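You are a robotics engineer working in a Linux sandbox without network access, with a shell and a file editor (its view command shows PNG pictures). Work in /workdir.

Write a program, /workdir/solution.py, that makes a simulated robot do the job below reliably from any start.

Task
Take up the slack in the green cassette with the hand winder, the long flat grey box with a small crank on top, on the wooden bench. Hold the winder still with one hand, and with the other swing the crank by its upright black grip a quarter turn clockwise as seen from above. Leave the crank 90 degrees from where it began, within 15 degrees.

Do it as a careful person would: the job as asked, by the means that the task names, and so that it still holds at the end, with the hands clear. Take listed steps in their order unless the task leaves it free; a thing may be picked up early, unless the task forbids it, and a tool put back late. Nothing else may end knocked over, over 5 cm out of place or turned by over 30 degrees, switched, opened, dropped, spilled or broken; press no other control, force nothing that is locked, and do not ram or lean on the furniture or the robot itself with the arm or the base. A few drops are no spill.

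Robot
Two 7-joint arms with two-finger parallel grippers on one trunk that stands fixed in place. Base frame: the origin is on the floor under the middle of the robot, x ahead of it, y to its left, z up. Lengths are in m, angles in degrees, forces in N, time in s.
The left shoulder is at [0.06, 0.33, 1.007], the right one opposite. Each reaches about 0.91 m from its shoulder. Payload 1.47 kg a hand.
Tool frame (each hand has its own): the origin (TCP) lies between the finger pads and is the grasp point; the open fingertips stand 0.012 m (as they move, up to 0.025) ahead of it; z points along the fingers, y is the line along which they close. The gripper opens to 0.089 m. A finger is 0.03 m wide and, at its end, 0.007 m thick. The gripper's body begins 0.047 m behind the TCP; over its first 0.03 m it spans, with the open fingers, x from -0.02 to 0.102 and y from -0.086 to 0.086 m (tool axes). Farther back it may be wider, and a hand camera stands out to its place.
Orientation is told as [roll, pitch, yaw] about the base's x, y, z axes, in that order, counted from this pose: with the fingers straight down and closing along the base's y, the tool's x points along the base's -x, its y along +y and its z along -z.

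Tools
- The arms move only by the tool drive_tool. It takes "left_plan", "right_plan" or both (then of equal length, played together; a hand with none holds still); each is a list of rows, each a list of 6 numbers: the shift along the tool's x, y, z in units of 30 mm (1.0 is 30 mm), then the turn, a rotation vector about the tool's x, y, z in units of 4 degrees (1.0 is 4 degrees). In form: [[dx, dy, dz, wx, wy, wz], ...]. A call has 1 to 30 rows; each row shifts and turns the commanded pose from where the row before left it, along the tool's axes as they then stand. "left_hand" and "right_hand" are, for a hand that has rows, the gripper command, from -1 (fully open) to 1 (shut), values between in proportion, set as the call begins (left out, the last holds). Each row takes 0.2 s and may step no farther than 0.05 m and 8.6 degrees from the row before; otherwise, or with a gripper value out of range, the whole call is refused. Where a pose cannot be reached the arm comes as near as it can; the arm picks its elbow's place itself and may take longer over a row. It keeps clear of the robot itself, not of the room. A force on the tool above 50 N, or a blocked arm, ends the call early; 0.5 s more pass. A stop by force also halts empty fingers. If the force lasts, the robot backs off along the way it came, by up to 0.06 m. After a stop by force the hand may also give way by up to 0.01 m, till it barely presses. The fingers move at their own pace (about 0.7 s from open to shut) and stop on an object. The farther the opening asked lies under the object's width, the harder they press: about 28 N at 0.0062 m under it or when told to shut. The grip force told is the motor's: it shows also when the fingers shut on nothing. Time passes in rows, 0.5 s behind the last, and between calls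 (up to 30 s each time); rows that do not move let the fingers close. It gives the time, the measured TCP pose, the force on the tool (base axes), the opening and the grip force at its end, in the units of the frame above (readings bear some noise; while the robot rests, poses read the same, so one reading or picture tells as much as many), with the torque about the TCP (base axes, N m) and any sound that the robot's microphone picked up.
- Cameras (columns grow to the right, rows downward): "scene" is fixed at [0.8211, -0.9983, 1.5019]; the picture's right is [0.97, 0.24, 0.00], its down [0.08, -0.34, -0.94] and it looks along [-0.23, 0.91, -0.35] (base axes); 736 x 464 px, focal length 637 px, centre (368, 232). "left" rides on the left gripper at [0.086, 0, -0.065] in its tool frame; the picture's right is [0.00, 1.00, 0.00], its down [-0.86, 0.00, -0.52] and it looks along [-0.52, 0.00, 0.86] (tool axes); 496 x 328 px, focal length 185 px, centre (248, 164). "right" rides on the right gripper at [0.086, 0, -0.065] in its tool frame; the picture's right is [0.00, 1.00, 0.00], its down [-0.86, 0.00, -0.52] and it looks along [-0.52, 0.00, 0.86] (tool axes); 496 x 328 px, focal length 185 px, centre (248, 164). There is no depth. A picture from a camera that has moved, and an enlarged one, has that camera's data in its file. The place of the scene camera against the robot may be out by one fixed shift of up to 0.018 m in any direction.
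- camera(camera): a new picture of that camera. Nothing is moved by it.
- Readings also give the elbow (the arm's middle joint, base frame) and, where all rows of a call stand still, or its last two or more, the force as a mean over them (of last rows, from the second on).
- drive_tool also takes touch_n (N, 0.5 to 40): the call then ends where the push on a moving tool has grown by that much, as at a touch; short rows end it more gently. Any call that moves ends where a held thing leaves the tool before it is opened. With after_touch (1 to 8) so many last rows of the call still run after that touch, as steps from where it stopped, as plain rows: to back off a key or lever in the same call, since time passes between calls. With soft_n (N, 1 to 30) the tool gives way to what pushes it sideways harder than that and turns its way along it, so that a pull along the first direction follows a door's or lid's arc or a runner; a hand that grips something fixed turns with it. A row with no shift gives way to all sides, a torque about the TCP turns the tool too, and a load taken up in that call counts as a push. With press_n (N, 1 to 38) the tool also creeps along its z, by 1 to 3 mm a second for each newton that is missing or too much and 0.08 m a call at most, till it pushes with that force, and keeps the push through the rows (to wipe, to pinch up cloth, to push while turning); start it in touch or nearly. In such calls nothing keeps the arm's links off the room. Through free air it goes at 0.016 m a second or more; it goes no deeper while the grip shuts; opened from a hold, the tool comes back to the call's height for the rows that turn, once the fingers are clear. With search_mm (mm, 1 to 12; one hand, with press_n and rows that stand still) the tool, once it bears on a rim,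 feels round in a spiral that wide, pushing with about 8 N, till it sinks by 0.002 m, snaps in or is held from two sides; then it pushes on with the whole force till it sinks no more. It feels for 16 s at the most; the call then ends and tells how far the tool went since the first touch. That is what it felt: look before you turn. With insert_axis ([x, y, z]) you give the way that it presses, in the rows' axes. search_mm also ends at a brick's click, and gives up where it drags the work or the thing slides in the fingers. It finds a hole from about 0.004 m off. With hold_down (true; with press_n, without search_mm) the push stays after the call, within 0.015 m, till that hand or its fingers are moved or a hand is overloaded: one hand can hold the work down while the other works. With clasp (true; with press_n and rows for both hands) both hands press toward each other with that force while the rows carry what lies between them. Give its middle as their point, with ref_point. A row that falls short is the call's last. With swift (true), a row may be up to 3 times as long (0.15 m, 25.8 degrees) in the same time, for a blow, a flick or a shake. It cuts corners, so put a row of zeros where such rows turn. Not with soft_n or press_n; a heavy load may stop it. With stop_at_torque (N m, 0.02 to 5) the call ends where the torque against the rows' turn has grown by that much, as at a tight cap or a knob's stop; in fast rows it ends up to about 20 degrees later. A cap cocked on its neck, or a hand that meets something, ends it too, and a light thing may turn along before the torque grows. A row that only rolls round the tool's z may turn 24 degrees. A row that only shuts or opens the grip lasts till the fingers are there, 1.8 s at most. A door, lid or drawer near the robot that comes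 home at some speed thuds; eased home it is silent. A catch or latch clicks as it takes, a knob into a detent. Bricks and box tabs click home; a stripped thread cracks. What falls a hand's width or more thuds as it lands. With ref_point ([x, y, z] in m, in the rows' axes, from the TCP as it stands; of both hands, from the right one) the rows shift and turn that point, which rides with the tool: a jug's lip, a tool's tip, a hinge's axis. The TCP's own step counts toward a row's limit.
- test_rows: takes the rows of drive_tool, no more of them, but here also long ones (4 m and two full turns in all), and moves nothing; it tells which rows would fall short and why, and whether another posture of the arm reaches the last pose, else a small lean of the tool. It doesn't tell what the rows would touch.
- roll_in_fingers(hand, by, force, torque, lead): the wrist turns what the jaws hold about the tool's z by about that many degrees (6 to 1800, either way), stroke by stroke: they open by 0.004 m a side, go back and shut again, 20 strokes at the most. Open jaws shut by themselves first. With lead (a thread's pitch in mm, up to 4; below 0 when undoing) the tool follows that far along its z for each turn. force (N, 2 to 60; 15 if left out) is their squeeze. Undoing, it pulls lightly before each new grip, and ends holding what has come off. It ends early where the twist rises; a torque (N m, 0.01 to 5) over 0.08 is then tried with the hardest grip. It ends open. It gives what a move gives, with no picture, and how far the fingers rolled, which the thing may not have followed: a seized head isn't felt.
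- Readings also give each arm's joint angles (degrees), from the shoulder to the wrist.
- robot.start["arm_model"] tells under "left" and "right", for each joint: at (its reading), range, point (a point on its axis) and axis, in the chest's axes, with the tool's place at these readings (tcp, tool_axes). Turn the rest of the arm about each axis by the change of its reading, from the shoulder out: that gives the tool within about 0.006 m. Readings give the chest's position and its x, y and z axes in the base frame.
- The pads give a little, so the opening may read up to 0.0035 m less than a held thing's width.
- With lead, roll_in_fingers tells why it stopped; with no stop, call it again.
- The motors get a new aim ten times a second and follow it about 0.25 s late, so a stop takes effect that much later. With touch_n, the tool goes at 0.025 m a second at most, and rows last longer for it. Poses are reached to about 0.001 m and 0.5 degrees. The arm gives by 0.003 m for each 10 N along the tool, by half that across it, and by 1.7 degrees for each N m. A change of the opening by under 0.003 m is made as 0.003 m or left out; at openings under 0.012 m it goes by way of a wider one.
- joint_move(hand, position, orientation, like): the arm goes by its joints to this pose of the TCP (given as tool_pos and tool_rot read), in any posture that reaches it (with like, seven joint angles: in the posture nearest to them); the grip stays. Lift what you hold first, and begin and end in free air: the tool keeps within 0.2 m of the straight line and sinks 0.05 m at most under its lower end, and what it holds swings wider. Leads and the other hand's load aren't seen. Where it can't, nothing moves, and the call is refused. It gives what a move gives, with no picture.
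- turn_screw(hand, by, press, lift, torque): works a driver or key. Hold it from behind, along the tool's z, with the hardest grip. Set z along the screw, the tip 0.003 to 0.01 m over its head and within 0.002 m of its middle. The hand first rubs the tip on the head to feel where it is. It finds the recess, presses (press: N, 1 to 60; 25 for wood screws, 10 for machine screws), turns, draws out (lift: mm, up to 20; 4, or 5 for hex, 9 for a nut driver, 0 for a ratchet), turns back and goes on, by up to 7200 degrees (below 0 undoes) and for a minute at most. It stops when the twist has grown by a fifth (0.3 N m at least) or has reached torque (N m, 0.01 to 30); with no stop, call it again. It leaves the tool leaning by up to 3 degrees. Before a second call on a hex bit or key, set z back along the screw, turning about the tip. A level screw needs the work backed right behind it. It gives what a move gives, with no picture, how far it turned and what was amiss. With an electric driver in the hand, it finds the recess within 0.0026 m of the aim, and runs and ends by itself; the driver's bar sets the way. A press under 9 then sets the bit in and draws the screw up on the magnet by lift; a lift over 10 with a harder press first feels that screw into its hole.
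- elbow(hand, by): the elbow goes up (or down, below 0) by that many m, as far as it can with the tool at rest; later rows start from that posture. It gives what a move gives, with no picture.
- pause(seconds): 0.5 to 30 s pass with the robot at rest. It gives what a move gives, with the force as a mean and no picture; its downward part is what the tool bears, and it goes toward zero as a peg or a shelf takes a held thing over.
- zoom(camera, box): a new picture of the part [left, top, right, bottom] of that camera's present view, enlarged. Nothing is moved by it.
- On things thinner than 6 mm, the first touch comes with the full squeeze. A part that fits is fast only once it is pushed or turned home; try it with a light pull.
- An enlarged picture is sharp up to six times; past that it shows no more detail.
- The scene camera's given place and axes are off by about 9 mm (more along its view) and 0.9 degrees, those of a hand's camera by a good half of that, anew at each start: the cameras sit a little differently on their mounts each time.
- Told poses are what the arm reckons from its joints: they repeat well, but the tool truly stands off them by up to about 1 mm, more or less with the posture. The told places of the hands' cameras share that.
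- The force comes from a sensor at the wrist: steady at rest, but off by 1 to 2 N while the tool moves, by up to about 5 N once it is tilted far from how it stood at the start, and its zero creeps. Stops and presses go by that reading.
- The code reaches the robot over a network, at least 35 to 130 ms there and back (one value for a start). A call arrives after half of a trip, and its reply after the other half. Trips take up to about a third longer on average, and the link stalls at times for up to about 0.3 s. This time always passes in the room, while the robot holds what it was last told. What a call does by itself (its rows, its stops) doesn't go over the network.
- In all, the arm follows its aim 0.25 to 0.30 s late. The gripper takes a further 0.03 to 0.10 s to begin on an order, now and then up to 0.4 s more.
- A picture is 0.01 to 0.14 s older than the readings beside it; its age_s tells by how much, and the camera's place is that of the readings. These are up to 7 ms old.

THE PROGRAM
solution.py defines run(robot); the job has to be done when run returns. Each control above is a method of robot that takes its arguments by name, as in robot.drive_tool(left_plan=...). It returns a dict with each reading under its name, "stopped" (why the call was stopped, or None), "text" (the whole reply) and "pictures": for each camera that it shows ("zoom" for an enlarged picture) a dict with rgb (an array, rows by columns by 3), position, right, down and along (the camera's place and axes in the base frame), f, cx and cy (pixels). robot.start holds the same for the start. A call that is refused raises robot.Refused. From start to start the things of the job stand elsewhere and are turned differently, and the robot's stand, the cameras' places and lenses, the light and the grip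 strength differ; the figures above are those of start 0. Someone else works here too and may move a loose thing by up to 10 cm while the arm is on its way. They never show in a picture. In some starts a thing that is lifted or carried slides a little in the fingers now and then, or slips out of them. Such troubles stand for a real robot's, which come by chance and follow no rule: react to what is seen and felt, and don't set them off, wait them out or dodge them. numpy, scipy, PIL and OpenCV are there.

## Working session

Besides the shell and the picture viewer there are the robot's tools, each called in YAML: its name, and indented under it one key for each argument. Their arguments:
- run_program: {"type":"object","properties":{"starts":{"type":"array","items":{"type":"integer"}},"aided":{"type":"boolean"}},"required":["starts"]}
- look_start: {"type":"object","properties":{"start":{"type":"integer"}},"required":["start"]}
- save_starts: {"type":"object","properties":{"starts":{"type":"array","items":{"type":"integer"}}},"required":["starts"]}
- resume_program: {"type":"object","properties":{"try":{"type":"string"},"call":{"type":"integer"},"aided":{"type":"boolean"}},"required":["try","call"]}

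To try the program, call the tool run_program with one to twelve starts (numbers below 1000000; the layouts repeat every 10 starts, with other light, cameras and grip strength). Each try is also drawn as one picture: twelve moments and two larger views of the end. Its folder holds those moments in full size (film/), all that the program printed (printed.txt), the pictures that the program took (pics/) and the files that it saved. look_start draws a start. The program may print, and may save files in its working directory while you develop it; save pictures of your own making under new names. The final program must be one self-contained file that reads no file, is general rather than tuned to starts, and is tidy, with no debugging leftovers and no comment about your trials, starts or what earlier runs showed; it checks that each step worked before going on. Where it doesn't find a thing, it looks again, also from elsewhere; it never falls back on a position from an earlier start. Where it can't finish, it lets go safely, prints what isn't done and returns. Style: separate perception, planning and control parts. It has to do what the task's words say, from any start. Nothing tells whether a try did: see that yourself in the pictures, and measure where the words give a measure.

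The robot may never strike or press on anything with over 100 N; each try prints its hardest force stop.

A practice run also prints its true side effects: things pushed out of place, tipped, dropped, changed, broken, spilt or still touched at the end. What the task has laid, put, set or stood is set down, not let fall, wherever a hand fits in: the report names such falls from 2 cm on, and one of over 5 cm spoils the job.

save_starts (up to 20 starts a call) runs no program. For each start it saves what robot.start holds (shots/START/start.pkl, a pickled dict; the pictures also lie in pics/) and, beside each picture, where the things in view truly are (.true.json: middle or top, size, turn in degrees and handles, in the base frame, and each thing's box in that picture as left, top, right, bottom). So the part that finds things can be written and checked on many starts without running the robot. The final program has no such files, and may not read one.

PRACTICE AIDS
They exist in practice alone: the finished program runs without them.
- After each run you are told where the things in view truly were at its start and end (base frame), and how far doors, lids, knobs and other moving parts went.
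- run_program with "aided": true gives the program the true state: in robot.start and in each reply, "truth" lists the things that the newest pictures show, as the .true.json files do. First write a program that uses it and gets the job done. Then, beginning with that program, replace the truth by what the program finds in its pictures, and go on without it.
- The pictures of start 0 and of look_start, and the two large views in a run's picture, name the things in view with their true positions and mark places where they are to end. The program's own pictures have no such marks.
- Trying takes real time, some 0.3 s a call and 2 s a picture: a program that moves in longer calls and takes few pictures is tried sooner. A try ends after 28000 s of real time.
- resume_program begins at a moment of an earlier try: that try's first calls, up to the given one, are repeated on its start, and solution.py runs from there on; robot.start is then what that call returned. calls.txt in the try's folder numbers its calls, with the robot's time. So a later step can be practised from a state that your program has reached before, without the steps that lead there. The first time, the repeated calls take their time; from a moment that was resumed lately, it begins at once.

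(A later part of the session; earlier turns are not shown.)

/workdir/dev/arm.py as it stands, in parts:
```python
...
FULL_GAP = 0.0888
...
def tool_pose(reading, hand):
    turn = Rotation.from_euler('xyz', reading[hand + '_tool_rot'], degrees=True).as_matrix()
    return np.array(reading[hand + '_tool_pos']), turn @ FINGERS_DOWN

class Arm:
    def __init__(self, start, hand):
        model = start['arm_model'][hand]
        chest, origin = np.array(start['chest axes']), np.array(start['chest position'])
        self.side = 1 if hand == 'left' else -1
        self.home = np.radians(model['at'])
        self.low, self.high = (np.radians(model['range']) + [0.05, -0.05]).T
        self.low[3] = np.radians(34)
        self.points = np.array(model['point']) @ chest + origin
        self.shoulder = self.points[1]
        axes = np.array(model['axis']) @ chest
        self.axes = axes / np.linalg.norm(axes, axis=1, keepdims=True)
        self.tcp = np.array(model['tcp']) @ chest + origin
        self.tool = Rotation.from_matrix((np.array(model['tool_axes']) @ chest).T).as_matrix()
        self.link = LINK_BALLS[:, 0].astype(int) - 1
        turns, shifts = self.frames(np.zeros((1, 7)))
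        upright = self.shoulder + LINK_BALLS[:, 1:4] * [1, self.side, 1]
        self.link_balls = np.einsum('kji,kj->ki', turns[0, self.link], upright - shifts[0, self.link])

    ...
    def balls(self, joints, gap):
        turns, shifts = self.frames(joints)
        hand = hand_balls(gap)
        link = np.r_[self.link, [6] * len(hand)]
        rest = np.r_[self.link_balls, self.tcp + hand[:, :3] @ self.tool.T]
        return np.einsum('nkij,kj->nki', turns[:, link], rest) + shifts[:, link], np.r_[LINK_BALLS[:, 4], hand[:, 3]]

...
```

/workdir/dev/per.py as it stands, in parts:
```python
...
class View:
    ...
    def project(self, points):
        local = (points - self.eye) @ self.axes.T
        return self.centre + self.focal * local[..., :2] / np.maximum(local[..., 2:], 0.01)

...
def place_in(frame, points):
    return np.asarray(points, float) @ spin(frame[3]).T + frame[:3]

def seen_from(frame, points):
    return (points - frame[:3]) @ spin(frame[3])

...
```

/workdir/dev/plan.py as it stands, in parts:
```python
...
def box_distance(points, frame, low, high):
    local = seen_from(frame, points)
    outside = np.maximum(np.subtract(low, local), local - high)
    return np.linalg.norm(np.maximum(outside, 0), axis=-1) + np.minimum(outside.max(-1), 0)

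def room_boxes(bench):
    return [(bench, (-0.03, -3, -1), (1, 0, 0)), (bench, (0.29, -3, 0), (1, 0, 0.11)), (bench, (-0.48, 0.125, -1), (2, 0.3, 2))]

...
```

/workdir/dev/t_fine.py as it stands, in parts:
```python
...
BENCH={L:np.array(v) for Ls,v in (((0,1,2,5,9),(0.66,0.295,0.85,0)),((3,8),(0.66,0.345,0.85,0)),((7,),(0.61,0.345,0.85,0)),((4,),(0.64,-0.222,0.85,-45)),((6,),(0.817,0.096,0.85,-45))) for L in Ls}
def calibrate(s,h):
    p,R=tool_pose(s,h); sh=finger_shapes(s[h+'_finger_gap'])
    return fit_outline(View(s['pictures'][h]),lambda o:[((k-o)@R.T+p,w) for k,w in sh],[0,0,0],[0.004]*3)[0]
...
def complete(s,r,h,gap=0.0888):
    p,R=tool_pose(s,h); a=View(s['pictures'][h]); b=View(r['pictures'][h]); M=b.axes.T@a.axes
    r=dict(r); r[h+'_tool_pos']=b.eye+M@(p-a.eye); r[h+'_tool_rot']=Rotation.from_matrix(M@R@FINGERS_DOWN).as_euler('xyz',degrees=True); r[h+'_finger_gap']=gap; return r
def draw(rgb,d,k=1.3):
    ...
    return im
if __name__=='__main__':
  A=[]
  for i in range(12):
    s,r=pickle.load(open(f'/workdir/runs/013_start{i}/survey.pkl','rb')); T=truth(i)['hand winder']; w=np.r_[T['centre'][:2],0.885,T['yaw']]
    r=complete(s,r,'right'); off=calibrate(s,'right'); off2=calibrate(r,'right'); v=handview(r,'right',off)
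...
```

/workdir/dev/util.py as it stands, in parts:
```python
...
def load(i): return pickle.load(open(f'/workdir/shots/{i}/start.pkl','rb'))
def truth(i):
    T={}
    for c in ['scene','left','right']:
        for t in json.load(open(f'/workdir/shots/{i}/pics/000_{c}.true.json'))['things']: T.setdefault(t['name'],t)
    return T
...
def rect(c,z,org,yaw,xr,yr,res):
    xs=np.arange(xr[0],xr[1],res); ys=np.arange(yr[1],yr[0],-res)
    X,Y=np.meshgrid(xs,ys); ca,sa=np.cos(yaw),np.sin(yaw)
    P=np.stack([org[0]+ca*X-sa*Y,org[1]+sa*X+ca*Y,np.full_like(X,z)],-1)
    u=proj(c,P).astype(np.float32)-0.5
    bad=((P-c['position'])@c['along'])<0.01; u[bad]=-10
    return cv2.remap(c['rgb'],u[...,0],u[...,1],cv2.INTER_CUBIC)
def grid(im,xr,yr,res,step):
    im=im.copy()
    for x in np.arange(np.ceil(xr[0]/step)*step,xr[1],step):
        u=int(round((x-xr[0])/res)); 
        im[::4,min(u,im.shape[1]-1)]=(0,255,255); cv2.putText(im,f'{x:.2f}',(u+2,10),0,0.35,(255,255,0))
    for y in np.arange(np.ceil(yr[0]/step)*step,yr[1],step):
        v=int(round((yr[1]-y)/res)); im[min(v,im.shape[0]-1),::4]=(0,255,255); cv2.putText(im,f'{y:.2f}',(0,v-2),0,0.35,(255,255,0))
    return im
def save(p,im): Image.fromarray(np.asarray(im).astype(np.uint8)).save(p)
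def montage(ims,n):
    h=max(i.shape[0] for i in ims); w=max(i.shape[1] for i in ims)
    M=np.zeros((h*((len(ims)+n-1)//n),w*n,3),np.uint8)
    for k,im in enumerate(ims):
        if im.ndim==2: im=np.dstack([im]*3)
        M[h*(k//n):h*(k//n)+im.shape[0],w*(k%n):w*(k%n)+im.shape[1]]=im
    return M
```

```bash
cd /workdir/dev; cat > t_jamb.py <<'E'
from t_fine import *
from plan import *
ims=[]
# floor plan, and elevation on the plane of the wall
for sel,h in (([i for i in range(80) if i%10 in (4,6)],'right'),([i for i in range(80) if i%10 not in (4,6)],'right')):
    A=[]
    for i in sel:
        s=load(i); b=BENCH[i%10]; c=dict(s['pictures'][h]); c['position']=c['position']+tool_pose(s,h)[1]@calibrate(s,h)
        r=rect(c,0.0,b,np.radians(b[3]),(-0.7,-0.2),(0.0,0.4),0.001); A.append(r/r.mean())
    ims.append(grid(np.clip(np.median(A,0)*120,0,255).astype(np.uint8),(-0.7,-0.2),(0,0.4),0.001,0.05))
for i in (1,9,13,5,4,20):
    s=load(i); b=BENCH[i%10]; v=View(s['pictures']['scene']); im=(255*(s['pictures']['scene']['rgb']/255)**0.7).astype(np.uint8)
    for u,w,col in ((-0.48,0.125,(255,0,0)),(-0.41,0.125,(0,255,0))):
        cv2.polylines(im,[np.int32(v.project(place_in(b,[(u,w,-0.3),(u,w,0.7)])))],False,col)
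    cv2.polylines(im,[np.int32(v.project(place_in(b,[(0.3,0,0),(0,0,0),(0,-0.3,0)])))],False,(255,0,255))
    ims.append(im[:400,:500])
save('/tmp/a.png',montage(ims,4))
np.set_printoptions(precision=3,suppress=True)
for i in range(10):
    out=[]
    for j in range(i,80,10):
        s=load(j); a=Arm(s,'left'); c,r=a.balls(np.radians([s['left_joint angles']]),FULL_GAP); d=box_distance(c[0],*room_boxes(BENCH[i])[2])-r; k=d.argmin(); out.append(d[k])
    print(i,np.array(out),k,seen_from(BENCH[i],c[0,k]),s['left_joint angles'])
E
python t_jamb.py
```

```text
0 [-0.01   0.002 -0.014  0.007  0.007  0.018  0.049  0.014] 8 [-0.549  0.127  0.538] [48.8, -21.4, -14.3, 92.0, -5.6, 108.5, -146.3]
1 [-0.001 -0.008  0.027 -0.003  0.028 -0.01  -0.01   0.002] 8 [-0.537  0.152  0.515] [58.1, -28.1, -20.2, 106.1, -9.5, 100.1, -141.7]
2 [-0.012  0.037 -0.012  0.004 -0.017 -0.018 -0.017 -0.006] 8 [-0.529  0.135  0.531] [59.1, -22.5, -20.7, 94.9, -7.8, 105.9, -142.6]
3 [ 0.029 -0.009  0.064  0.02   0.034 -0.005  0.064  0.025] 8 [-0.56   0.134  0.525] [60.2, -29.8, -20.9, 87.2, -11.9, 120.3, -144.2]
4 [0.114 0.113 0.109 0.098 0.104 0.052 0.119 0.103] 14 [-0.426 -0.028  0.576] [50.9, -1.9, 3.7, 83.8, 0.1, 98.0, -125.4]
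5 [-0.003  0.026  0.024  0.023  0.027  0.031  0.022  0.025] 7 [-0.532  0.065  0.505] [37.6, -8.4, 7.0, 74.0, 1.1, 114.4, -135.0]
6 [0.321 0.342 0.382 0.387 0.34  0.347 0.318 0.336] 14 [-0.403 -0.261  0.614] [40.0, -10.5, -4.1, 86.2, -0.8, 104.3, -144.2]
7 [-0.024 -0.008 -0.015 -0.01  -0.008 -0.003 -0.011 -0.025] 8 [-0.509  0.115  0.519] [54.3, -30.0, -18.1, 101.8, -9.3, 106.8, -144.2]
8 [ 0.017  0.002 -0.016  0.012  0.028 -0.     0.051  0.038] 8 [-0.571  0.108  0.532] [56.4, -29.7, -10.5, 91.2, -5.8, 118.0, -135.5]
9 [-0.007 -0.02   0.001 -0.01   0.005  0.025  0.013 -0.007] 8 [-0.528  0.12   0.541] [57.2, -18.3, -19.7, 87.0, -6.5, 110.2, -143.7]
```

View /tmp/a.png

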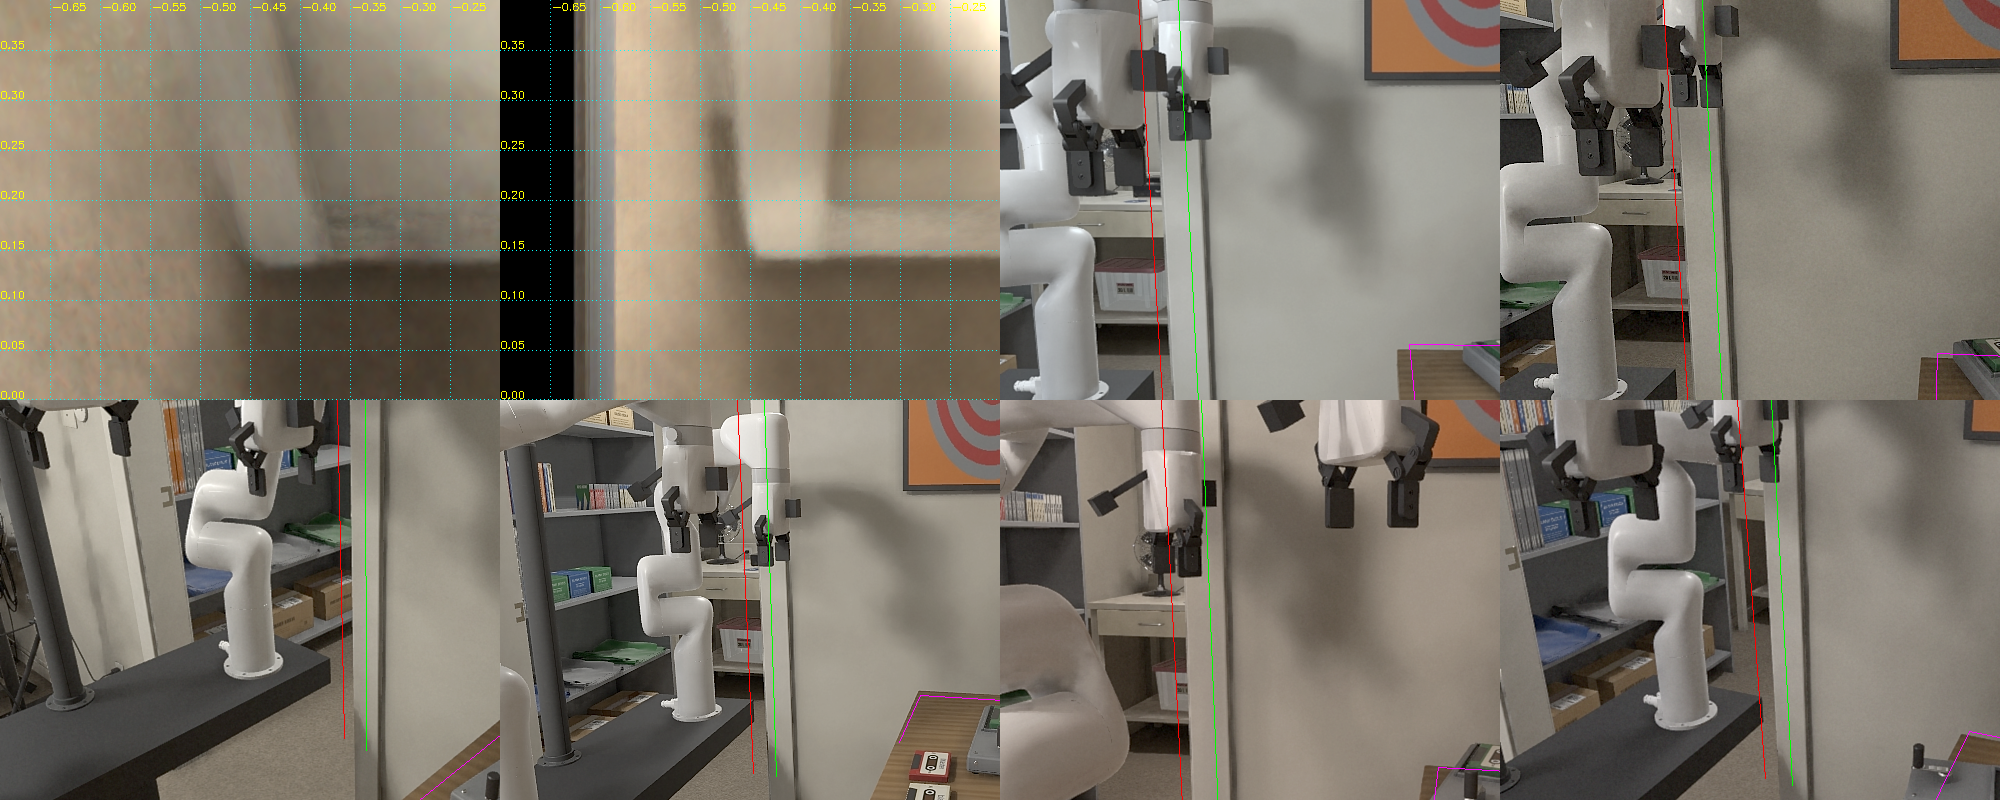

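```bash
cd /workdir; cat > solution.py <<'E'
"""Take up the slack in the cassette: hold the hand winder still and swing its crank a quarter turn clockwise.

One hand presses its shut fingertips on the rim of the winder's tray. The other pinches the crank's grip and
carries it round the pivot in short strokes, turning with it, so that the grip never twists in the pads.

Lengths are in metres and angles in degrees; joint angles are in radians. A frame is (x, y, z, yaw). A pose is
(place of the TCP, matrix of the tool's axes). The winder's state is its frame, then the crank's clockwise angle,
then the cassette's shift (x, y, yaw) in the tray.
"""
import itertools
from collections import namedtuple

import cv2
import numpy as np
from scipy import ndimage
from scipy.spatial.distance import cdist
from scipy.spatial.transform import Rotation

# The job
QUARTER_TURN = 90.0
TURN_AIM = 4.0
TURN_ALLOWED = 15.0
STROKE = 30.0
HOLD_FORCE = 24.0

# The winder, from the middle of its top face, with x toward the crank
USUAL_TOP = 0.885
BODY_HEIGHT = 0.035
RIM_TOP = 0.006
RIM_SPOTS = ([(x, y) for x in (-0.09, -0.07, -0.05, -0.03, -0.01) for y in (0.0425, -0.0425)]
             + [(-0.1145, y) for y in (-0.02, 0.0, 0.02)])
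CASSETTE_TOP = 0.012
PIVOT = np.array([0.08, 0.0, 0.0])
CRANK_RADIUS = 0.038
CRANK_ARM_TOP = 0.02
GRIP_TOP = 0.055
GRIP_WIDTH = 0.016

# The room, as boxes from the bench top's front left corner, with x toward the bench's back
BENCH_BOX = ((-0.03, -3.0, -1.0), (1.0, 0.0, 0.0))
DEVICES_BOX = ((0.29, -3.0, 0.0), (1.0, 0.0, 0.11))
WALL_BOX = ((-0.455, 0.13, -1.0), (2.0, 0.3, 2.0))

# The robot
HANDS = ('right', 'left')
FULL_GAP = 0.0888
LOOSE_GAP = 0.035
PINCH_GAP = 0.0133
CAMERA_MOUNT = np.array([0.086, 0.0, -0.065])
HEEL = np.array([-0.015, 0.0, 0.0245])  # the edge of the shut fingertips that is lowest when the tool leans
FINGERS_DOWN = np.diag([-1.0, 1.0, -1.0])
LINK_BALLS = np.array([  # last joint before it, x, outward, z, radius: from the shoulder, all joints at zero
    (2, 0, -0.075, 0, 0.062), (2, 0, -0.075, 0.1, 0.062), (2, 0, 0, 0.12, 0.058), (2, 0, 0, 0.19, 0.052),
    (3, 0.025, 0, 0.245, 0.055), (3, 0.0525, -0.015, 0.293, 0.058),
    (4, 0.0525, 0.07, 0.293, 0.058), (4, 0.015, 0.075, 0.33, 0.055), (4, -0.025, 0.07, 0.365, 0.055),
    (4, -0.025, 0, 0.365, 0.055), (4, -0.025, 0.01, 0.43, 0.052),
    (5, -0.025, 0, 0.49, 0.05), (5, -0.025, 0, 0.54, 0.048), (5, -0.025, 0.05, 0.575, 0.045),
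    (5, -0.025, 0.055, 0.6355, 0.05), (6, -0.025, -0.015, 0.6355, 0.05), (6, -0.101, 0, 0.625, 0.052),
    (6, -0.06, -0.015, 0.665, 0.045), (6, -0.101, 0, 0.68, 0.045)])


# ----------------------------------------------------------------------------------------------------------------
# Geometry
# ----------------------------------------------------------------------------------------------------------------

UP = np.array([0.0, 0.0, 1.0])


def wrap(angle):
    return (angle + 180.0) % 360.0 - 180.0


def spin(yaw):
    return Rotation.from_euler('z', yaw, degrees=True).as_matrix()


def forward(heading):
    heading = np.radians(heading)
    return np.stack([np.cos(heading), np.sin(heading), np.zeros_like(heading)], -1)


def bearing(way):
    return np.degrees(np.arctan2(way[..., 1], way[..., 0]))


def aim(heading, tilt):
    """Tool axes with the fingers leaning by tilt from straight down toward heading, and the camera on top."""
    angles = np.stack(np.broadcast_arrays(heading, 180.0 - tilt, 180.0), -1)
    return Rotation.from_euler('ZYZ', angles, degrees=True).as_matrix()


def place_in(frame, points):
    return np.asarray(points, float) @ spin(frame[3]).T + frame[:3]


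def seen_from(frame, points):
    return (points - frame[:3]) @ spin(frame[3])


def block(*choices):
    """Every combination of the choices, one to a row: of three pairs, the corners of a box."""
    return np.array(list(itertools.product(*choices)), float)


def finger_reach(gap):
    """How far the fingertips stand ahead of the TCP."""
    return HEEL[2] - 0.0125 * (gap / FULL_GAP) ** 3


# ----------------------------------------------------------------------------------------------------------------
# Perception
# ----------------------------------------------------------------------------------------------------------------

BRIGHT, WARM, GREEN = TONES = np.array([[1 / 3, 1 / 3, 1 / 3], [1, 0, -1], [-1, 2, -1]])
CELL = 0.004

# A convex solid, and the colour by which it differs from what lies round it (None: it only hides things)
Shape = namedtuple('Shape', 'corners contrast')
BODY, TRAY, CASSETTE, LABEL, CRANK_ARM, GRIP = range(6)


class View:
    """A picture with its camera. Covers are the corners of solids that stand in front of everything else."""

    def __init__(self, picture, shift=0.0, covers=()):
        self.eye = np.asarray(picture['position'], float) + shift
        self.axes = np.array([picture[axis] for axis in ('right', 'down', 'along')], float)
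        self.focal = picture['f']
        self.centre = np.array([picture['cx'], picture['cy']]) - 0.5
        rgb = cv2.GaussianBlur(np.asarray(picture['rgb'], np.float32), (0, 0), 0.7)
        self.rgb = rgb / max(float(rgb.mean()), 1.0)
        self.covered = np.ones(rgb.shape[:2], np.uint8)
        self.covered[2:-2, 2:-2] = 0
        for corners in covers:
            if ((corners - self.eye) @ self.axes[2]).min() > 0.02:
                self.paint(self.covered, corners)

    def project(self, points):
        local = (points - self.eye) @ self.axes.T
        return self.centre + self.focal * local[..., :2] / np.maximum(local[..., 2:], 0.01)

    def sample(self, pixels):
        return cv2.remap(self.rgb, np.float32(pixels), None, cv2.INTER_CUBIC, borderMode=cv2.BORDER_REPLICATE)

    def tones(self, points):
        """Brightness, warmth and greenness at a two-dimensional array of points."""
        tones = self.sample(self.project(points)) @ TONES.T
        tones[..., 1:] /= np.abs(tones[..., :1]) + 0.15
        return tones

    def shows(self, points, mask=None):
        mask = self.covered if mask is None else mask
        pixels = np.clip(np.round(self.project(points)), 0, np.array(mask.shape[::-1]) - 1).astype(int)
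        return mask[pixels[..., 1], pixels[..., 0]] == 0

    def silhouette(self, corners):
        return cv2.convexHull(np.float32(self.project(corners)), returnPoints=False)[:, 0]

    def paint(self, mask, corners):
        cv2.fillConvexPoly(mask, np.int32(np.round(self.project(corners[self.silhouette(corners)]))), 1)


def finger_shapes(pose, gap):
    inner, tip = gap / 2 + 0.0004, finger_reach(gap)
    profile = [(0.015, -0.04), (0.015, -0.003), (0.0141, -0.0009), (0.012, 0.0)]
    layers = [(0.0, -0.0004), (0.002, 0.0), (0.007, 0.0)]
    pad = np.array([(side * x, inner + y, tip + z + dz) for x, z in profile for y, dz in layers for side in (1, -1)])
    link = np.r_[block((-0.018, 0.018), (inner - 0.002, inner + 0.025), (tip - 0.055, tip - 0.036)),
                 block([0.016], (inner, inner + 0.014), [tip - 0.017])]
    place, turn = pose
    return [Shape(corners * [1, side, 1] @ turn.T + place, contrast)
            for corners, contrast in ((pad, -4 * BRIGHT), (link, None)) for side in (1, -1)]


def winder_shapes(state):
    """The winder's parts, from the lowest to the highest."""
    bevels = sorted({*itertools.permutations((0, 0.005, 0.005)), *itertools.permutations((0.0015, 0.0015, 0.005))})
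    body = np.concatenate([block((dx - 0.1296, 0.1296 - dx), (dy - 0.055, 0.055 - dy), (dz - 0.032, -dz))
                           for dx, dy, dz in bevels])
    cassette = np.array([state[5] - 0.05, state[6], CASSETTE_TOP, state[7]])
    crank = np.r_[PIVOT, -state[4]]
    ring = [CRANK_RADIUS, 0, 0] + 0.0075 * forward(np.arange(0, 360, 22.5))
    parts = [(body, -4 * WARM),
             (block((-0.112, 0.012), (-0.04, 0.04), [RIM_TOP]), -3 * BRIGHT),
             (place_in(cassette, block((-0.05, 0.05), (-0.032, 0.032), (-CASSETTE_TOP, 0))), 2 * GREEN),
             (place_in(cassette, block((-0.044, 0.044), (-0.0142, 0.0273), [0])), 1.5 * BRIGHT),
             (place_in(crank, block((-0.009, 0.044), (-0.007, 0.007), (0.014, CRANK_ARM_TOP))), None),
             (place_in(crank, np.r_[ring + CRANK_ARM_TOP * UP, ring + GRIP_TOP * UP]), -4 * BRIGHT)]
    return [Shape(place_in(state, corners), contrast) for corners, contrast in parts]


def trace_outlines(view, shapes):
    """Points on the visible outlines: for each, the two corners it lies between, how far along, and its shape."""
    hidden = view.covered.copy()
    first = np.cumsum([0] + [len(shape.corners) for shape in shapes])
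    found = []
    for index, (corners, contrast) in reversed(list(enumerate(shapes))):
        if contrast is not None:
            ring = view.silhouette(corners)
            ring = np.r_[ring, ring[0]]
            run = np.r_[0, np.cumsum(np.linalg.norm(np.diff(view.project(corners[ring]), axis=0), axis=1))]
            at = np.interp(np.arange(1, run[-1] - 0.01, 2.0), run, np.arange(len(ring)))
            a, b, share = ring[at.astype(int)], ring[at.astype(int) + 1], at % 1
            seen = view.shows(corners[a] + (corners[b] - corners[a]) * share[:, None], cv2.dilate(hidden, None))
            found.append([a[seen] + first[index], b[seen] + first[index], share[seen], np.full(seen.sum(), index)])
        view.paint(hidden, corners)
    return [np.concatenate(column) for column in zip(*found)]


def edge_profiles(view, spots, normals, contrasts, reach):
    """How much each place across an outline looks like its edge, in quarter pixels from -reach to reach."""
    offsets = np.arange(-reach - 4, reach + 5) / 4
    lines = view.sample(spots[:, None] + offsets[:, None] * normals[:, None])
    lines = (lines * contrasts[:, None]).sum(2) / (0.3 + lines.mean((1, 2)))[:, None]
    steps = lines[:, :-8] - lines[:, 8:]
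    return steps / (1 + np.abs(steps))


def read_profiles(profiles, offsets):
    last = profiles.shape[1] - 1
    at = np.clip(last / 2 + 4 * offsets, 0, last - 0.001)
    rows, low = np.arange(len(profiles)), at.astype(int)
    return profiles[rows, low] + (profiles[rows, low + 1] - profiles[rows, low]) * (at - low)


def best_change(profiles, gain, so_far, scale):
    """Cross-entropy search for the change of the parameters that lays the outlines on the strongest edges."""
    random = np.random.default_rng(0)
    mean, cov = np.zeros(len(gain)), np.eye(len(gain)) * scale ** 2
    for _ in range(12):
        sway = np.sqrt((gain * (cov @ gain)).sum(0).mean())
        smooth = ndimage.gaussian_filter1d(profiles, sway + 0.5, axis=1)
        changes = random.multivariate_normal(mean, cov, 400)
        score = read_profiles(smooth, changes @ gain).sum(1) - ((so_far + changes) ** 2).sum(1)
        elite = changes[np.argsort(-score)[:30]]
        mean, cov = elite.mean(0), 0.25 * cov + np.cov(elite.T)
    return mean


def fit_outlines(view, model, guess, spread):
    """Parameters near the guess at which the model's shapes match the picture, and each shape's edge strength."""
    guess, spread = np.array(guess, float), np.array(spread, float)

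    def pixels(change):
        return view.project(np.concatenate([shape.corners for shape in model(guess + change * spread)]))

    change = np.zeros(len(guess))
    for scale in (1.0, 0.3, 0.12):
        shapes = model(guess + change * spread)
        a, b, share, owner = trace_outlines(view, shapes)
        if len(owner) < 20:
            return guess, np.zeros(len(shapes))
        share, corners = share[:, None], pixels(change)
        along = corners[b] - corners[a]
        normals = along[:, ::-1] * [1, -1] / np.linalg.norm(along, axis=1, keepdims=True)
        slopes = np.array([(pixels(change + nudge) - corners) / 0.01 for nudge in 0.01 * np.eye(len(guess))])
        gain = ((slopes[:, a] * (1 - share) + slopes[:, b] * share) * normals).sum(2)
        reach = int(12 * min(scale * np.linalg.norm(gain, axis=0).max() + 1, 30))
        contrasts = np.array([shapes[index].contrast for index in owner])
        profiles = edge_profiles(view, corners[a] + along * share, normals, contrasts, reach)
        step = best_change(profiles, gain, change, scale)
        change = change + step
    strength = np.bincount(owner, read_profiles(profiles, step @ gain), len(shapes))
    return guess + change * spread, strength / np.maximum(np.bincount(owner, minlength=len(shapes)), 10)


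def calibrate_camera(picture, pose, gap):
    """How far a hand's camera truly sits from its told place, in tool axes, by where it sees its own fingers."""
    place, turn = pose
    shift, strength = fit_outlines(View(picture), lambda shift: finger_shapes((place - turn @ shift, turn), gap),
                                   np.zeros(3), np.full(3, 0.004))
    return shift, strength[:2].min()


def level_grid(middle, yaw, height, half):
    ticks = np.arange(-half, half, CELL)
    x, y = np.meshgrid(ticks, ticks)
    return place_in(np.r_[middle[:2], height, yaw], np.dstack([x, y, np.zeros_like(x)]))


def weigh_tones(tones):
    weighed = np.dstack([0.3 * np.log(np.maximum(tones[..., 0], 0) + 0.3), 0.8 * tones[..., 1], 2 * tones[..., 2]])
    return cv2.GaussianBlur(np.float32(weighed), (0, 0), 1.0)


def winder_pattern():
    """The winder from above, on wood: grey body, dark tray, green cassette, its label and its window."""
    x, y = np.meshgrid(np.arange(-37, 38) * CELL, np.arange(-18, 19) * CELL)
    pattern = np.tile([0.9, 0.55, 0.0], x.shape + (1,))
    for middle_x, middle_y, half_x, half_y, tones in (
            (0, 0, 0.13, 0.055, (0.9, 0.1, 0)), (-0.05, 0, 0.062, 0.04, (0.2, 0.1, 0)),
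            (-0.05, 0, 0.05, 0.032, (0.6, 0.1, 0.55)), (-0.05, 0.007, 0.044, 0.021, (2, 0.2, 0.08)),
            (-0.05, 0.003, 0.032, 0.008, (0.8, 0.3, 0))):
        pattern[(abs(x - middle_x) <= half_x) & (abs(y - middle_y) <= half_y)] = tones
    return weigh_tones(pattern)


def search_winder(view, middle, half):
    """The best match for the winder in a level square round middle: its likeness (up to 1) and its frame."""
    pattern = winder_pattern()
    inner = tuple(slice(size // 2, -(size // 2)) for size in pattern.shape[:2])
    best = (-1.0, np.r_[middle[:3], 0.0])
    for yaw in range(0, 180, 6):
        points = level_grid(middle, yaw, middle[2] + 0.008, half)
        tones, seen = view.tones(points), view.shows(points)
        tones[~seen] = (1.0, 0.4, 0.0)
        tones = weigh_tones(tones)
        for turned, template in ((0, pattern), (180, pattern[::-1, ::-1].copy())):
            match = np.where(seen[inner], cv2.matchTemplate(tones, template, cv2.TM_CCOEFF_NORMED), -1)
            at = np.unravel_index(np.argmax(match), match.shape)
            if match[at] > best[0]:
                best = (match[at], np.r_[points[inner][at][:2], middle[2], yaw + turned])
    return best


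def search_crank(view, frame):
    """The crank's angle at which the picture is darkest along the black grip."""
    angles = np.arange(-180.0, 180.0, 3.0)
    core = block((-0.003, 0.003), (-0.003, 0.003), (0.027, 0.038, 0.05))
    points = place_in(frame, PIVOT + CRANK_RADIUS * forward(-angles)[:, None] + core)
    return angles[np.argmin(np.where(view.shows(points), view.tones(points)[..., 0], 1.0).mean(1))]


def fit_winder(view, frame):
    """The winder's state close to a frame and the strength of the match, or None if the picture doesn't agree."""
    guess = np.r_[frame[:4], search_crank(view, frame), 0, 0, 0]
    state, strength = fit_outlines(view, winder_shapes, guess, (0.005, 0.005, 0.006, 3, 6, 0.002, 0.002, 1))
    if min(strength[BODY], strength[TRAY], strength[LABEL]) < 0.2:
        return None
    if strength[GRIP] < 0.2:
        guess = np.r_[state[:4], search_crank(view, state), state[5:]]
        state, strength = fit_outlines(view, winder_shapes, guess, (0.001, 0.001, 0.002, 1, 6, 0.001, 0.001, 1))
    return (state, strength.sum()) if strength[GRIP] >= 0.15 else None


def measure_winder(view, last):
    """The winder's state, whether it is still at the frame last known or has been moved; None if it isn't seen."""
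    fits = [fit_winder(view, frame) for frame in (last, search_winder(view, last, 0.32)[1])]
    fits = [fit for fit in fits if fit is not None]
    return max(fits, key=lambda fit: fit[1])[0] if fits else None


def search_bench(view, winder):
    """The corner that encloses the wood round the winder most tightly, in a picture from above."""
    height = winder[2] - BODY_HEIGHT
    hidden = view.covered.copy()
    view.paint(hidden, place_in(winder, block((-0.135, 0.135), (-0.06, 0.06), (-BODY_HEIGHT, RIM_TOP))))
    top = block((0.03, 0.05, 0.07), (-0.03, 0.03), [0])
    beside = block(np.linspace(-0.15, 0.17, 17), (-0.1, -0.08, 0.08, 0.1), [-BODY_HEIGHT])
    grey = np.median(view.tones(place_in(winder, [top]))[..., 1])
    wood = np.percentile(view.tones(place_in(winder, [beside]))[..., 1], 70)
    bare = int(0.27 / CELL)
    best = (-np.inf, None)
    for yaw in range(-70, 71, 2):
        points = level_grid(winder, yaw, height, 0.4)
        seen = view.shows(points, hidden) & (np.linalg.norm(points[..., :2] - winder[:2], axis=2) < 0.4)
        vote = seen * np.clip(6 * ((view.tones(points)[..., 1] - grey) / max(wood - grey, 0.1) - 0.6), -1, 1)
        wooden, other = (np.maximum(part, 0)[:, ::-1].cumsum(0).cumsum(1)[:, ::-1] for part in (vote, -vote))
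        other[:, :-bare] -= other[:, bare:]
        front_left = (slice(len(vote) // 2, None), slice(len(vote) // 2))
        score = (wooden - wooden[-1, 0] - 0.5 * other)[front_left]
        at = np.unravel_index(np.argmax(score), score.shape)
        if score[at] > best[0]:
            best = (score[at], np.r_[points[front_left][at], yaw])
    return best[1]


def measure_bench(view, winder):
    """The frame at the bench top's front left corner."""
    rough = search_bench(view, winder)

    def shapes(corner):
        frame = np.r_[corner[:2], rough[2], corner[2]]
        return [Shape(place_in(frame, block((0, 0.3), (-0.45, 0), [0])), 4 * WARM),
                Shape(place_in(frame, block((0.28, 0.32), (-0.47, 0.02), [0])), None),
                Shape(place_in(frame, block((-0.02, 0.3), (-0.47, -0.43), [0])), None),
                Shape(winder_shapes(winder)[BODY].corners, None)]

    corner, strength = fit_outlines(view, shapes, rough[[0, 1, 3]], (0.006, 0.006, 1.5))
    return np.r_[corner[:2], rough[2], corner[2]] if strength[0] > 0.15 else rough


# ----------------------------------------------------------------------------------------------------------------
# Planning
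# ----------------------------------------------------------------------------------------------------------------

# hold: x, y, heading (on the winder) and tilt; grip: middle heading (on the winder) and tilt; ready: joint angles
Plan = namedtuple('Plan', 'cost state holder cranker hold grip ready')


def hand_balls(gap):
    inner, tip = gap / 2, finger_reach(gap)
    balls = [(0, 0, -0.155, 0.045), (0, 0, -0.08, 0.032), (-0.045, 0, -0.095, 0.025), (-0.045, 0, -0.115, 0.025),
             (0.086, 0, -0.068, 0.022), (0.06, 0, -0.098, 0.014)]
    for y, z, radius in ((0.02, -0.12, 0.04), (0.033, -0.085, 0.032), (0.047 + inner / 2, -0.062, 0.018),
                         (inner + 0.02, tip - 0.056, 0.019), (inner + 0.008, tip - 0.035, 0.016),
                         (inner + 0.004, tip - 0.013, 0.016)):
        balls += [(0, y, z, radius), (0, -y, z, radius)]
    return np.array(balls)


class Arm:
    """Kinematics and bulk of one arm. Every method works on many postures at once, one to a row."""

    def __init__(self, start, hand):
        model = start['arm_model'][hand]
        chest, origin = np.array(start['chest axes']), np.array(start['chest position'])
        self.side = 1 if hand == 'left' else -1
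        self.home = np.radians(model['at'])
        self.low, self.high = np.radians(np.add(model['range'], [3, -3])).T
        self.low[3] = np.radians(34)
        self.points = np.array(model['point']) @ chest + origin
        self.shoulder = self.points[1]
        axes = np.array(model['axis']) @ chest
        self.axes = axes / np.linalg.norm(axes, axis=1, keepdims=True)
        self.tcp = np.array(model['tcp']) @ chest + origin
        self.tool = Rotation.from_matrix((np.array(model['tool_axes']) @ chest).T).as_matrix()
        self.links = LINK_BALLS[:, 0].astype(int) - 1
        turns, shifts = self.frames(np.zeros((1, 7)))
        upright = self.shoulder + LINK_BALLS[:, 1:4] * [1, self.side, 1]
        self.link_centres = np.einsum('kji,kj->ki', turns[0, self.links], upright - shifts[0, self.links])

    def frames(self, joints):
        """How each link is turned and shifted from its place in the home posture."""
        turns, shifts = [np.eye(3)], [np.zeros(3)]
        for axis, point, angles in zip(self.axes, self.points, (joints - self.home).T):
            pivot = turns[-1] @ point + shifts[-1]
            turns.append(turns[-1] @ Rotation.from_rotvec(angles[:, None] * axis).as_matrix())
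            shifts.append(pivot - turns[-1] @ point)
        return np.stack(turns[1:], 1), np.stack(shifts[1:], 1)

    def pose(self, joints):
        turns, shifts = self.frames(joints)
        return turns[:, 6] @ self.tcp + shifts[:, 6], turns[:, 6] @ self.tool

    def balls(self, joints, gap):
        turns, shifts = self.frames(joints)
        hand = hand_balls(gap)
        links = np.r_[self.links, [6] * len(hand)]
        centres = np.r_[self.link_centres, self.tcp + hand[:, :3] @ self.tool.T]
        return (np.einsum('nkij,kj->nki', turns[:, links], centres) + shifts[:, links],
                np.r_[LINK_BALLS[:, 4], hand[:, 3]])

    def solve(self, pose, joints, steps=6, keep_swivel=False):
        """The postures that reach the poses with the least joint motion, and whether they do reach them."""
        place, turn = pose
        for _ in range(steps):
            turns, shifts = self.frames(joints)
            tcp = turns[:, 6] @ self.tcp + shifts[:, 6]
            twist = Rotation.from_matrix(turn @ (turns[:, 6] @ self.tool).transpose(0, 2, 1)).as_rotvec()
            error = np.c_[place - tcp, 0.25 * twist]
            axes = np.einsum('nkij,kj->nki', turns, self.axes)
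            pivots = np.einsum('nkij,kj->nki', turns, self.points) + shifts
            jacobian = np.concatenate([np.cross(axes, tcp[:, None] - pivots), 0.25 * axes], 2)
            if keep_swivel:
                jacobian[:, 2] = 0
            damping = np.eye(7) * (1e-6 + 0.3 * (error ** 2).sum(1))[:, None, None]
            step = np.linalg.solve(jacobian @ jacobian.transpose(0, 2, 1) + damping, jacobian @ error[..., None])
            step = step[..., 0] / np.maximum(1, np.abs(step).max(1) / 0.3)
            joints = np.clip(joints + step, self.low, self.high)
        return joints, np.linalg.norm(error, axis=1) < 0.001

    def posture(self, pose, swivel):
        """Elbow-up postures for the poses, with the elbow swung outward by swivel."""
        seed = np.tile([0.0, 30, 0, 90, 0, 30, 0], (len(swivel), 1))
        seed[:, 0] = -self.side * bearing(pose[0] - self.shoulder) - 0.6 * swivel
        seed[:, 2] = swivel
        return self.solve(pose, np.radians(seed), 25, keep_swivel=True)

    def follow(self, joints, poses):
        """The postures along a chain of poses, as straight moves of the tool would bring them about."""
        chain, reached = [], True
        for pose in poses:
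            joints, there = self.solve(pose, joints)
            chain.append(joints)
            reached = reached & there
        return np.stack(chain, 1), reached


def room_boxes(bench):
    return [(bench, *box) for box in (BENCH_BOX, DEVICES_BOX, WALL_BOX)]


def winder_boxes(winder):
    return [(winder, (-0.13, -0.055, -BODY_HEIGHT), (0.13, 0.055, CASSETTE_TOP)),
            (winder, (0.034, -0.046, 0), (0.126, 0.046, GRIP_TOP))]


def box_distance(points, frame, low, high):
    local = seen_from(frame, points)
    outside = np.maximum(low - local, local - high)
    return np.linalg.norm(np.maximum(outside, 0), axis=-1) + np.minimum(outside.max(-1), 0)


def box_clearance(balls, boxes):
    centres, radii = balls
    return np.min([(box_distance(centres, *box) - radii).min(-1) for box in boxes], axis=0)


def arm_clearance(balls, others):
    """The gap between each posture of one arm (rows) and each of the other (columns)."""
    (centres, radii), (other_centres, other_radii) = balls, others
    gaps = cdist(centres.reshape(-1, 3), other_centres.reshape(-1, 3))
    return ((gaps.reshape(centres.shape[:2] + other_centres.shape[:2]) - other_radii).min(3) - radii[:, None]).min(1)


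def shortfall(value, wanted):
    return np.maximum(0, 1 - value / wanted) ** 2


def strain(chain):
    """The cost of chains of postures that come near full stretch or a straight wrist."""
    elbow, wrist = np.degrees(chain[..., [3, 5]].min(1)).T
    return 2 * shortfall(elbow - 34, 20) + 2 * shortfall(np.maximum(wrist, 0), 15) + 10 * (wrist < 4)


def cheapest(cost, usable, count):
    return np.argsort(np.where(usable, cost, np.inf))[:min(count, usable.sum())]


def backed_off(pose, back, up):
    place, turn = pose
    return place - back * turn[..., 2] + up * UP, turn


def hold_pose(state, hold):
    """The pose in which the heel of the shut fingertips rests on the tray's rim."""
    x, y, heading, tilt = hold
    turn = aim(state[3] + heading, tilt)
    spot = np.stack([x, y, np.full_like(x, RIM_TOP)], -1) - 0.002 * forward(heading)
    return place_in(state, spot) - turn @ HEEL, turn


def grip_pose(state, grip, angle, swing):
    """The pose that pinches the grip at this crank angle, with the hand swung clockwise from its middle heading."""
    heading, tilt = state[3] + grip[0] - swing, grip[1]
    drop = finger_reach(GRIP_WIDTH) * np.cos(np.radians(tilt)) + 0.015 * np.sin(np.radians(tilt))
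    foot = place_in(state, PIVOT + CRANK_RADIUS * forward(-angle) + CRANK_ARM_TOP * UP)
    return foot - 0.005 * forward(heading) + np.multiply.outer(drop + 0.005, UP), aim(heading, tilt)


def next_stroke(remaining):
    """An even share of the turn that remains."""
    return remaining / max(1, np.ceil(abs(remaining) / (1.15 * STROKE)))


def stroke_poses(pose, state, stroke):
    """The tool carried rigidly round the crank's pivot."""
    place, turn = pose
    pivot = place_in(state, PIVOT)
    angles = np.linspace(0, stroke, int(np.ceil(abs(stroke) / 3)) + 1)[1:]
    return [(pivot + spin(-angle) @ (place - pivot), spin(-angle) @ turn) for angle in angles]


def hold_options(arm, state, bench):
    """Ways to press on the rim, clear of the cassette and over the bench: holds, (hover, hold) postures, costs."""
    which, veer, tilt, swivel = block(range(len(RIM_SPOTS)), (-30, -15, 0, 15, 30), (25, 35, 42, 50, 58),
                                      (-60, -45, -30, -15, 0, 20)).T
    x, y = np.array(RIM_SPOTS)[which.astype(int)].T
    spot = place_in(state, np.c_[x, y, np.zeros_like(x)])
    holds = np.array([x, y, bearing(spot - arm.shoulder) + veer - state[3], tilt])
    place, turn = pose = hold_pose(state, holds)
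    tips = block(np.linspace(-0.015, 0.015, 11), (-0.007, 0.007), HEEL[2] - np.linspace(0, 0.012, 5))
    cassette = np.r_[place_in(state, (state[5] - 0.05, state[6], 0)), state[3] + state[7]]
    free = box_distance(place[:, None] + tips @ turn.transpose(0, 2, 1), cassette,
                        (-0.05, -0.032, 0), (0.05, 0.032, CASSETTE_TOP)).min(1)
    support = (seen_from(bench, spot)[:, :2] * [1, -1]).min(1)
    holding, reached = arm.posture(pose, swivel)
    hovering, lifts = arm.solve(backed_off(pose, 0.03, 0.065), holding)
    room = np.minimum(box_clearance(arm.balls(hovering, FULL_GAP), room_boxes(bench)),
                      box_clearance(arm.balls(holding, 0.0), room_boxes(bench)))
    chains = np.stack([hovering, holding], 1)
    cost = (strain(chains) + 3 * shortfall(free, 0.006) + 3 * shortfall(support, 0.045) + 8 * shortfall(room, 0.04)
            + (x / 0.07) ** 2 + (tilt / 50) ** 2 + 0.1 * (veer / 30) ** 2 + 0.1 * (swivel / 45) ** 2)
    best = cheapest(cost, reached & lifts & (free > 0.002) & (support > 0.01) & (room > 0.005), 300)
    return holds.T[best], chains[best], cost[best]


def grip_options(arm, state, bench, remaining):
    """Ways to carry the grip through the turn: grips, chains of postures from the ready one on, and costs."""
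    veer, tilt, swivel = block((-24, -12, 0, 12, 24), (30, 40, 48, 55, 62, 67), (-15, 5, 25, 45)).T
    grips = np.array([bearing(place_in(state, PIVOT) - arm.shoulder) + veer - state[3], tilt])
    stroke = next_stroke(remaining)
    count = max(1, round(remaining / stroke)) if stroke else 1
    poses = [grip_pose(state, grips, state[4] + (done + share) * stroke, (share - 0.5) * stroke)
             for done in range(count) for share in (0, 0.5, 1)]
    middle, reached = arm.posture(poses[1], swivel)
    before, enters = arm.follow(middle, [poses[0], backed_off(poses[0], 0.04, 0), backed_off(poses[0], 0.06, 0.06)])
    after, leaves = arm.follow(middle, poses[2:] + [backed_off(poses[-1], 0.06, 0.06)])
    chains = np.concatenate([before[:, ::-1], after], 1)
    room = box_clearance(arm.balls(chains.reshape(-1, 7), LOOSE_GAP), room_boxes(bench))
    room = room.reshape(len(chains), -1).min(1)
    cost = (strain(chains) + 8 * shortfall(room, 0.03) + ((tilt - 40) / 30) ** 2
            + 0.1 * (veer / 24) ** 2 + 0.1 * (swivel / 45) ** 2)
    best = cheapest(cost, reached & enters & leaves & (room > 0.005), 40)
    return grips.T[best], chains[best], cost[best]


def plan_job(arms, state, bench, remaining):
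    """The best pair of a hold and a grip that keep out of each other's way, with either hand in either part."""
    plans = []
    for cranker, holder in itertools.permutations(HANDS):
        holds, hold_chains, hold_costs = hold_options(arms[holder], state, bench)
        if not len(holds):
            continue
        hovering = arms[holder].balls(hold_chains[:, 0], FULL_GAP)
        holding = arms[holder].balls(hold_chains[:, 1], 0.0)
        for grip, chain, grip_cost in zip(*grip_options(arms[cranker], state, bench, remaining)):
            if plans and grip_cost + hold_costs[0] > min(plan.cost for plan in plans):
                break
            apart = np.minimum(arm_clearance(holding, arms[cranker].balls(chain, LOOSE_GAP)).min(1),
                               arm_clearance(hovering, arms[cranker].balls(chain[:1], LOOSE_GAP))[:, 0])
            cost = grip_cost + hold_costs + 8 * shortfall(apart, 0.05)
            for best in cheapest(cost, apart > 0.012, 1):
                ready = {holder: hold_chains[best, 0], cranker: chain[0]}
                plans.append(Plan(cost[best], state, holder, cranker, holds[best], grip, ready))
    return min(plans, key=lambda plan: plan.cost, default=None)


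def plan_survey(arm, target, height):
    """A posture with the camera as nearly over the target as the arm's reach and its own fingers allow."""
    tilt, extra, swivel = block(range(30, 61, 5), (0, 0.04, 0.08, 0.15), (10, 30)).T
    heading = bearing(target[:3] - arm.shoulder)
    short = height * np.tan(np.radians(tilt - 30)) + extra
    turn = aim(heading, tilt)
    place = target[:3] + height * UP - short[:, None] * forward(heading) - turn @ CAMERA_MOUNT
    joints, reached = arm.posture((place, turn), swivel)
    best = cheapest(short + 0.3 * extra + swivel / 1e4, reached & (joints[:, 3] > np.radians(40)), 1)
    return joints[best[0]] if len(best) else None


def plan_route(arm, start, goal, gap, boxes, other):
    """Postures that lead from start to goal past the boxes and the other arm's balls, or None."""
    random = np.random.default_rng(0)
    shares = np.linspace(0, 1, 13)[1:, None]

    def clearance(joints):
        balls = arm.balls(joints, gap)
        return np.minimum(box_clearance(balls, boxes), arm_clearance(balls, other)[:, 0])

    def judge(vias):
        stops = np.concatenate([np.tile(start, (len(vias), 1, 1)), vias, np.tile(goal, (len(vias), 1, 1))], 1)
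        legs = np.diff(stops, axis=1)
        room = clearance((stops[:, :3, None] + legs[:, :, None] * shares).reshape(-1, 7)).reshape(len(vias), 3, -1)
        length = np.linalg.norm(legs * [1, 1, 0.7, 0.7, 0.3, 0.3, 0.15], axis=2)
        least = room.min((1, 2))
        return (length * (1 + 15 * shortfall(room, 0.06).mean(2))).sum(1) + 30 * np.maximum(0, 0.03 - least), least

    ends = clearance(np.array([start, goal])).min()
    best = start + (goal - start) * np.array([[1 / 3], [2 / 3]])
    for scale in (0.35, 0.3, 0.2, 0.2, 0.2, 0.12, 0.12, 0.12, 0.08, 0.08, 0.05, 0.05):
        if judge(best[None])[1][0] > 0.05:
            break
        nudges = random.normal(0, scale, (100, 2, 7)) * (random.random((100, 2, 7)) < 0.5)
        vias = np.r_[best[None], np.clip(best + nudges, arm.low, arm.high)]
        best = vias[np.argmin(judge(vias)[0])]
    return [*best, goal] if judge(best[None])[1][0] > max(min(0.01, ends - 0.004), -0.03) else None


# ----------------------------------------------------------------------------------------------------------------
# Control
# ----------------------------------------------------------------------------------------------------------------

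class Setback(Exception):
    """A step did not work out: the hands draw back, and the job goes on from a fresh look."""


class Rig:
    """The robot's hands and cameras, in the base frame."""

    def __init__(self, robot):
        self.robot = robot
        self.reading = robot.start
        self.arms = {hand: Arm(robot.start, hand) for hand in HANDS}
        self.mounts = {hand: calibrate_camera(robot.start['pictures'][hand], self.pose(hand), self.gap(hand))
                       for hand in HANDS}

    def pose(self, hand):
        turn = Rotation.from_euler('xyz', self.reading[hand + '_tool_rot'], degrees=True).as_matrix()
        return np.array(self.reading[hand + '_tool_pos']), turn @ FINGERS_DOWN

    def joints(self, hand):
        return np.radians(self.reading[hand + '_joint angles'])

    def gap(self, hand):
        return self.reading[hand + '_finger_gap']

    def force(self, hand):
        return np.array(self.reading[hand + '_force'])

    def view(self, camera, picture):
        covers = [shape.corners for hand in HANDS for shape in finger_shapes(self.pose(hand), self.gap(hand))]
        shift = self.pose(camera)[1] @ self.mounts[camera][0] if camera in HANDS else 0.0
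        return View(picture, shift, covers)

    def look(self, camera):
        picture = self.robot.camera(camera=camera)['pictures'][camera]
        if camera in HANDS and self.gap(camera) > 0.95 * FULL_GAP:
            mount = calibrate_camera(picture, self.pose(camera), self.gap(camera))
            self.mounts[camera] = max(self.mounts[camera], mount, key=lambda mount: mount[1])
        return self.view(camera, picture)

    def drive(self, hand, rows, gap=None, **options):
        """Returns why the call ended early, or None."""
        options[hand + '_plan'] = np.array(rows, float).tolist()
        if gap is not None:
            options[hand + '_hand'] = 1 - 2 * gap / FULL_GAP
        self.reading = self.robot.drive_tool(**options)
        return self.reading['stopped']

    def set_gap(self, hand, gap):
        self.drive(hand, np.zeros((4, 6)), gap)

    def glide(self, hand, poses, gap=None, step=0.015, **options):
        """Moves the tool straight from pose to pose."""
        place, turn = self.pose(hand)
        rows = []
        for next_place, next_turn in poses:
            twist = Rotation.from_matrix(turn.T @ next_turn).as_rotvec()
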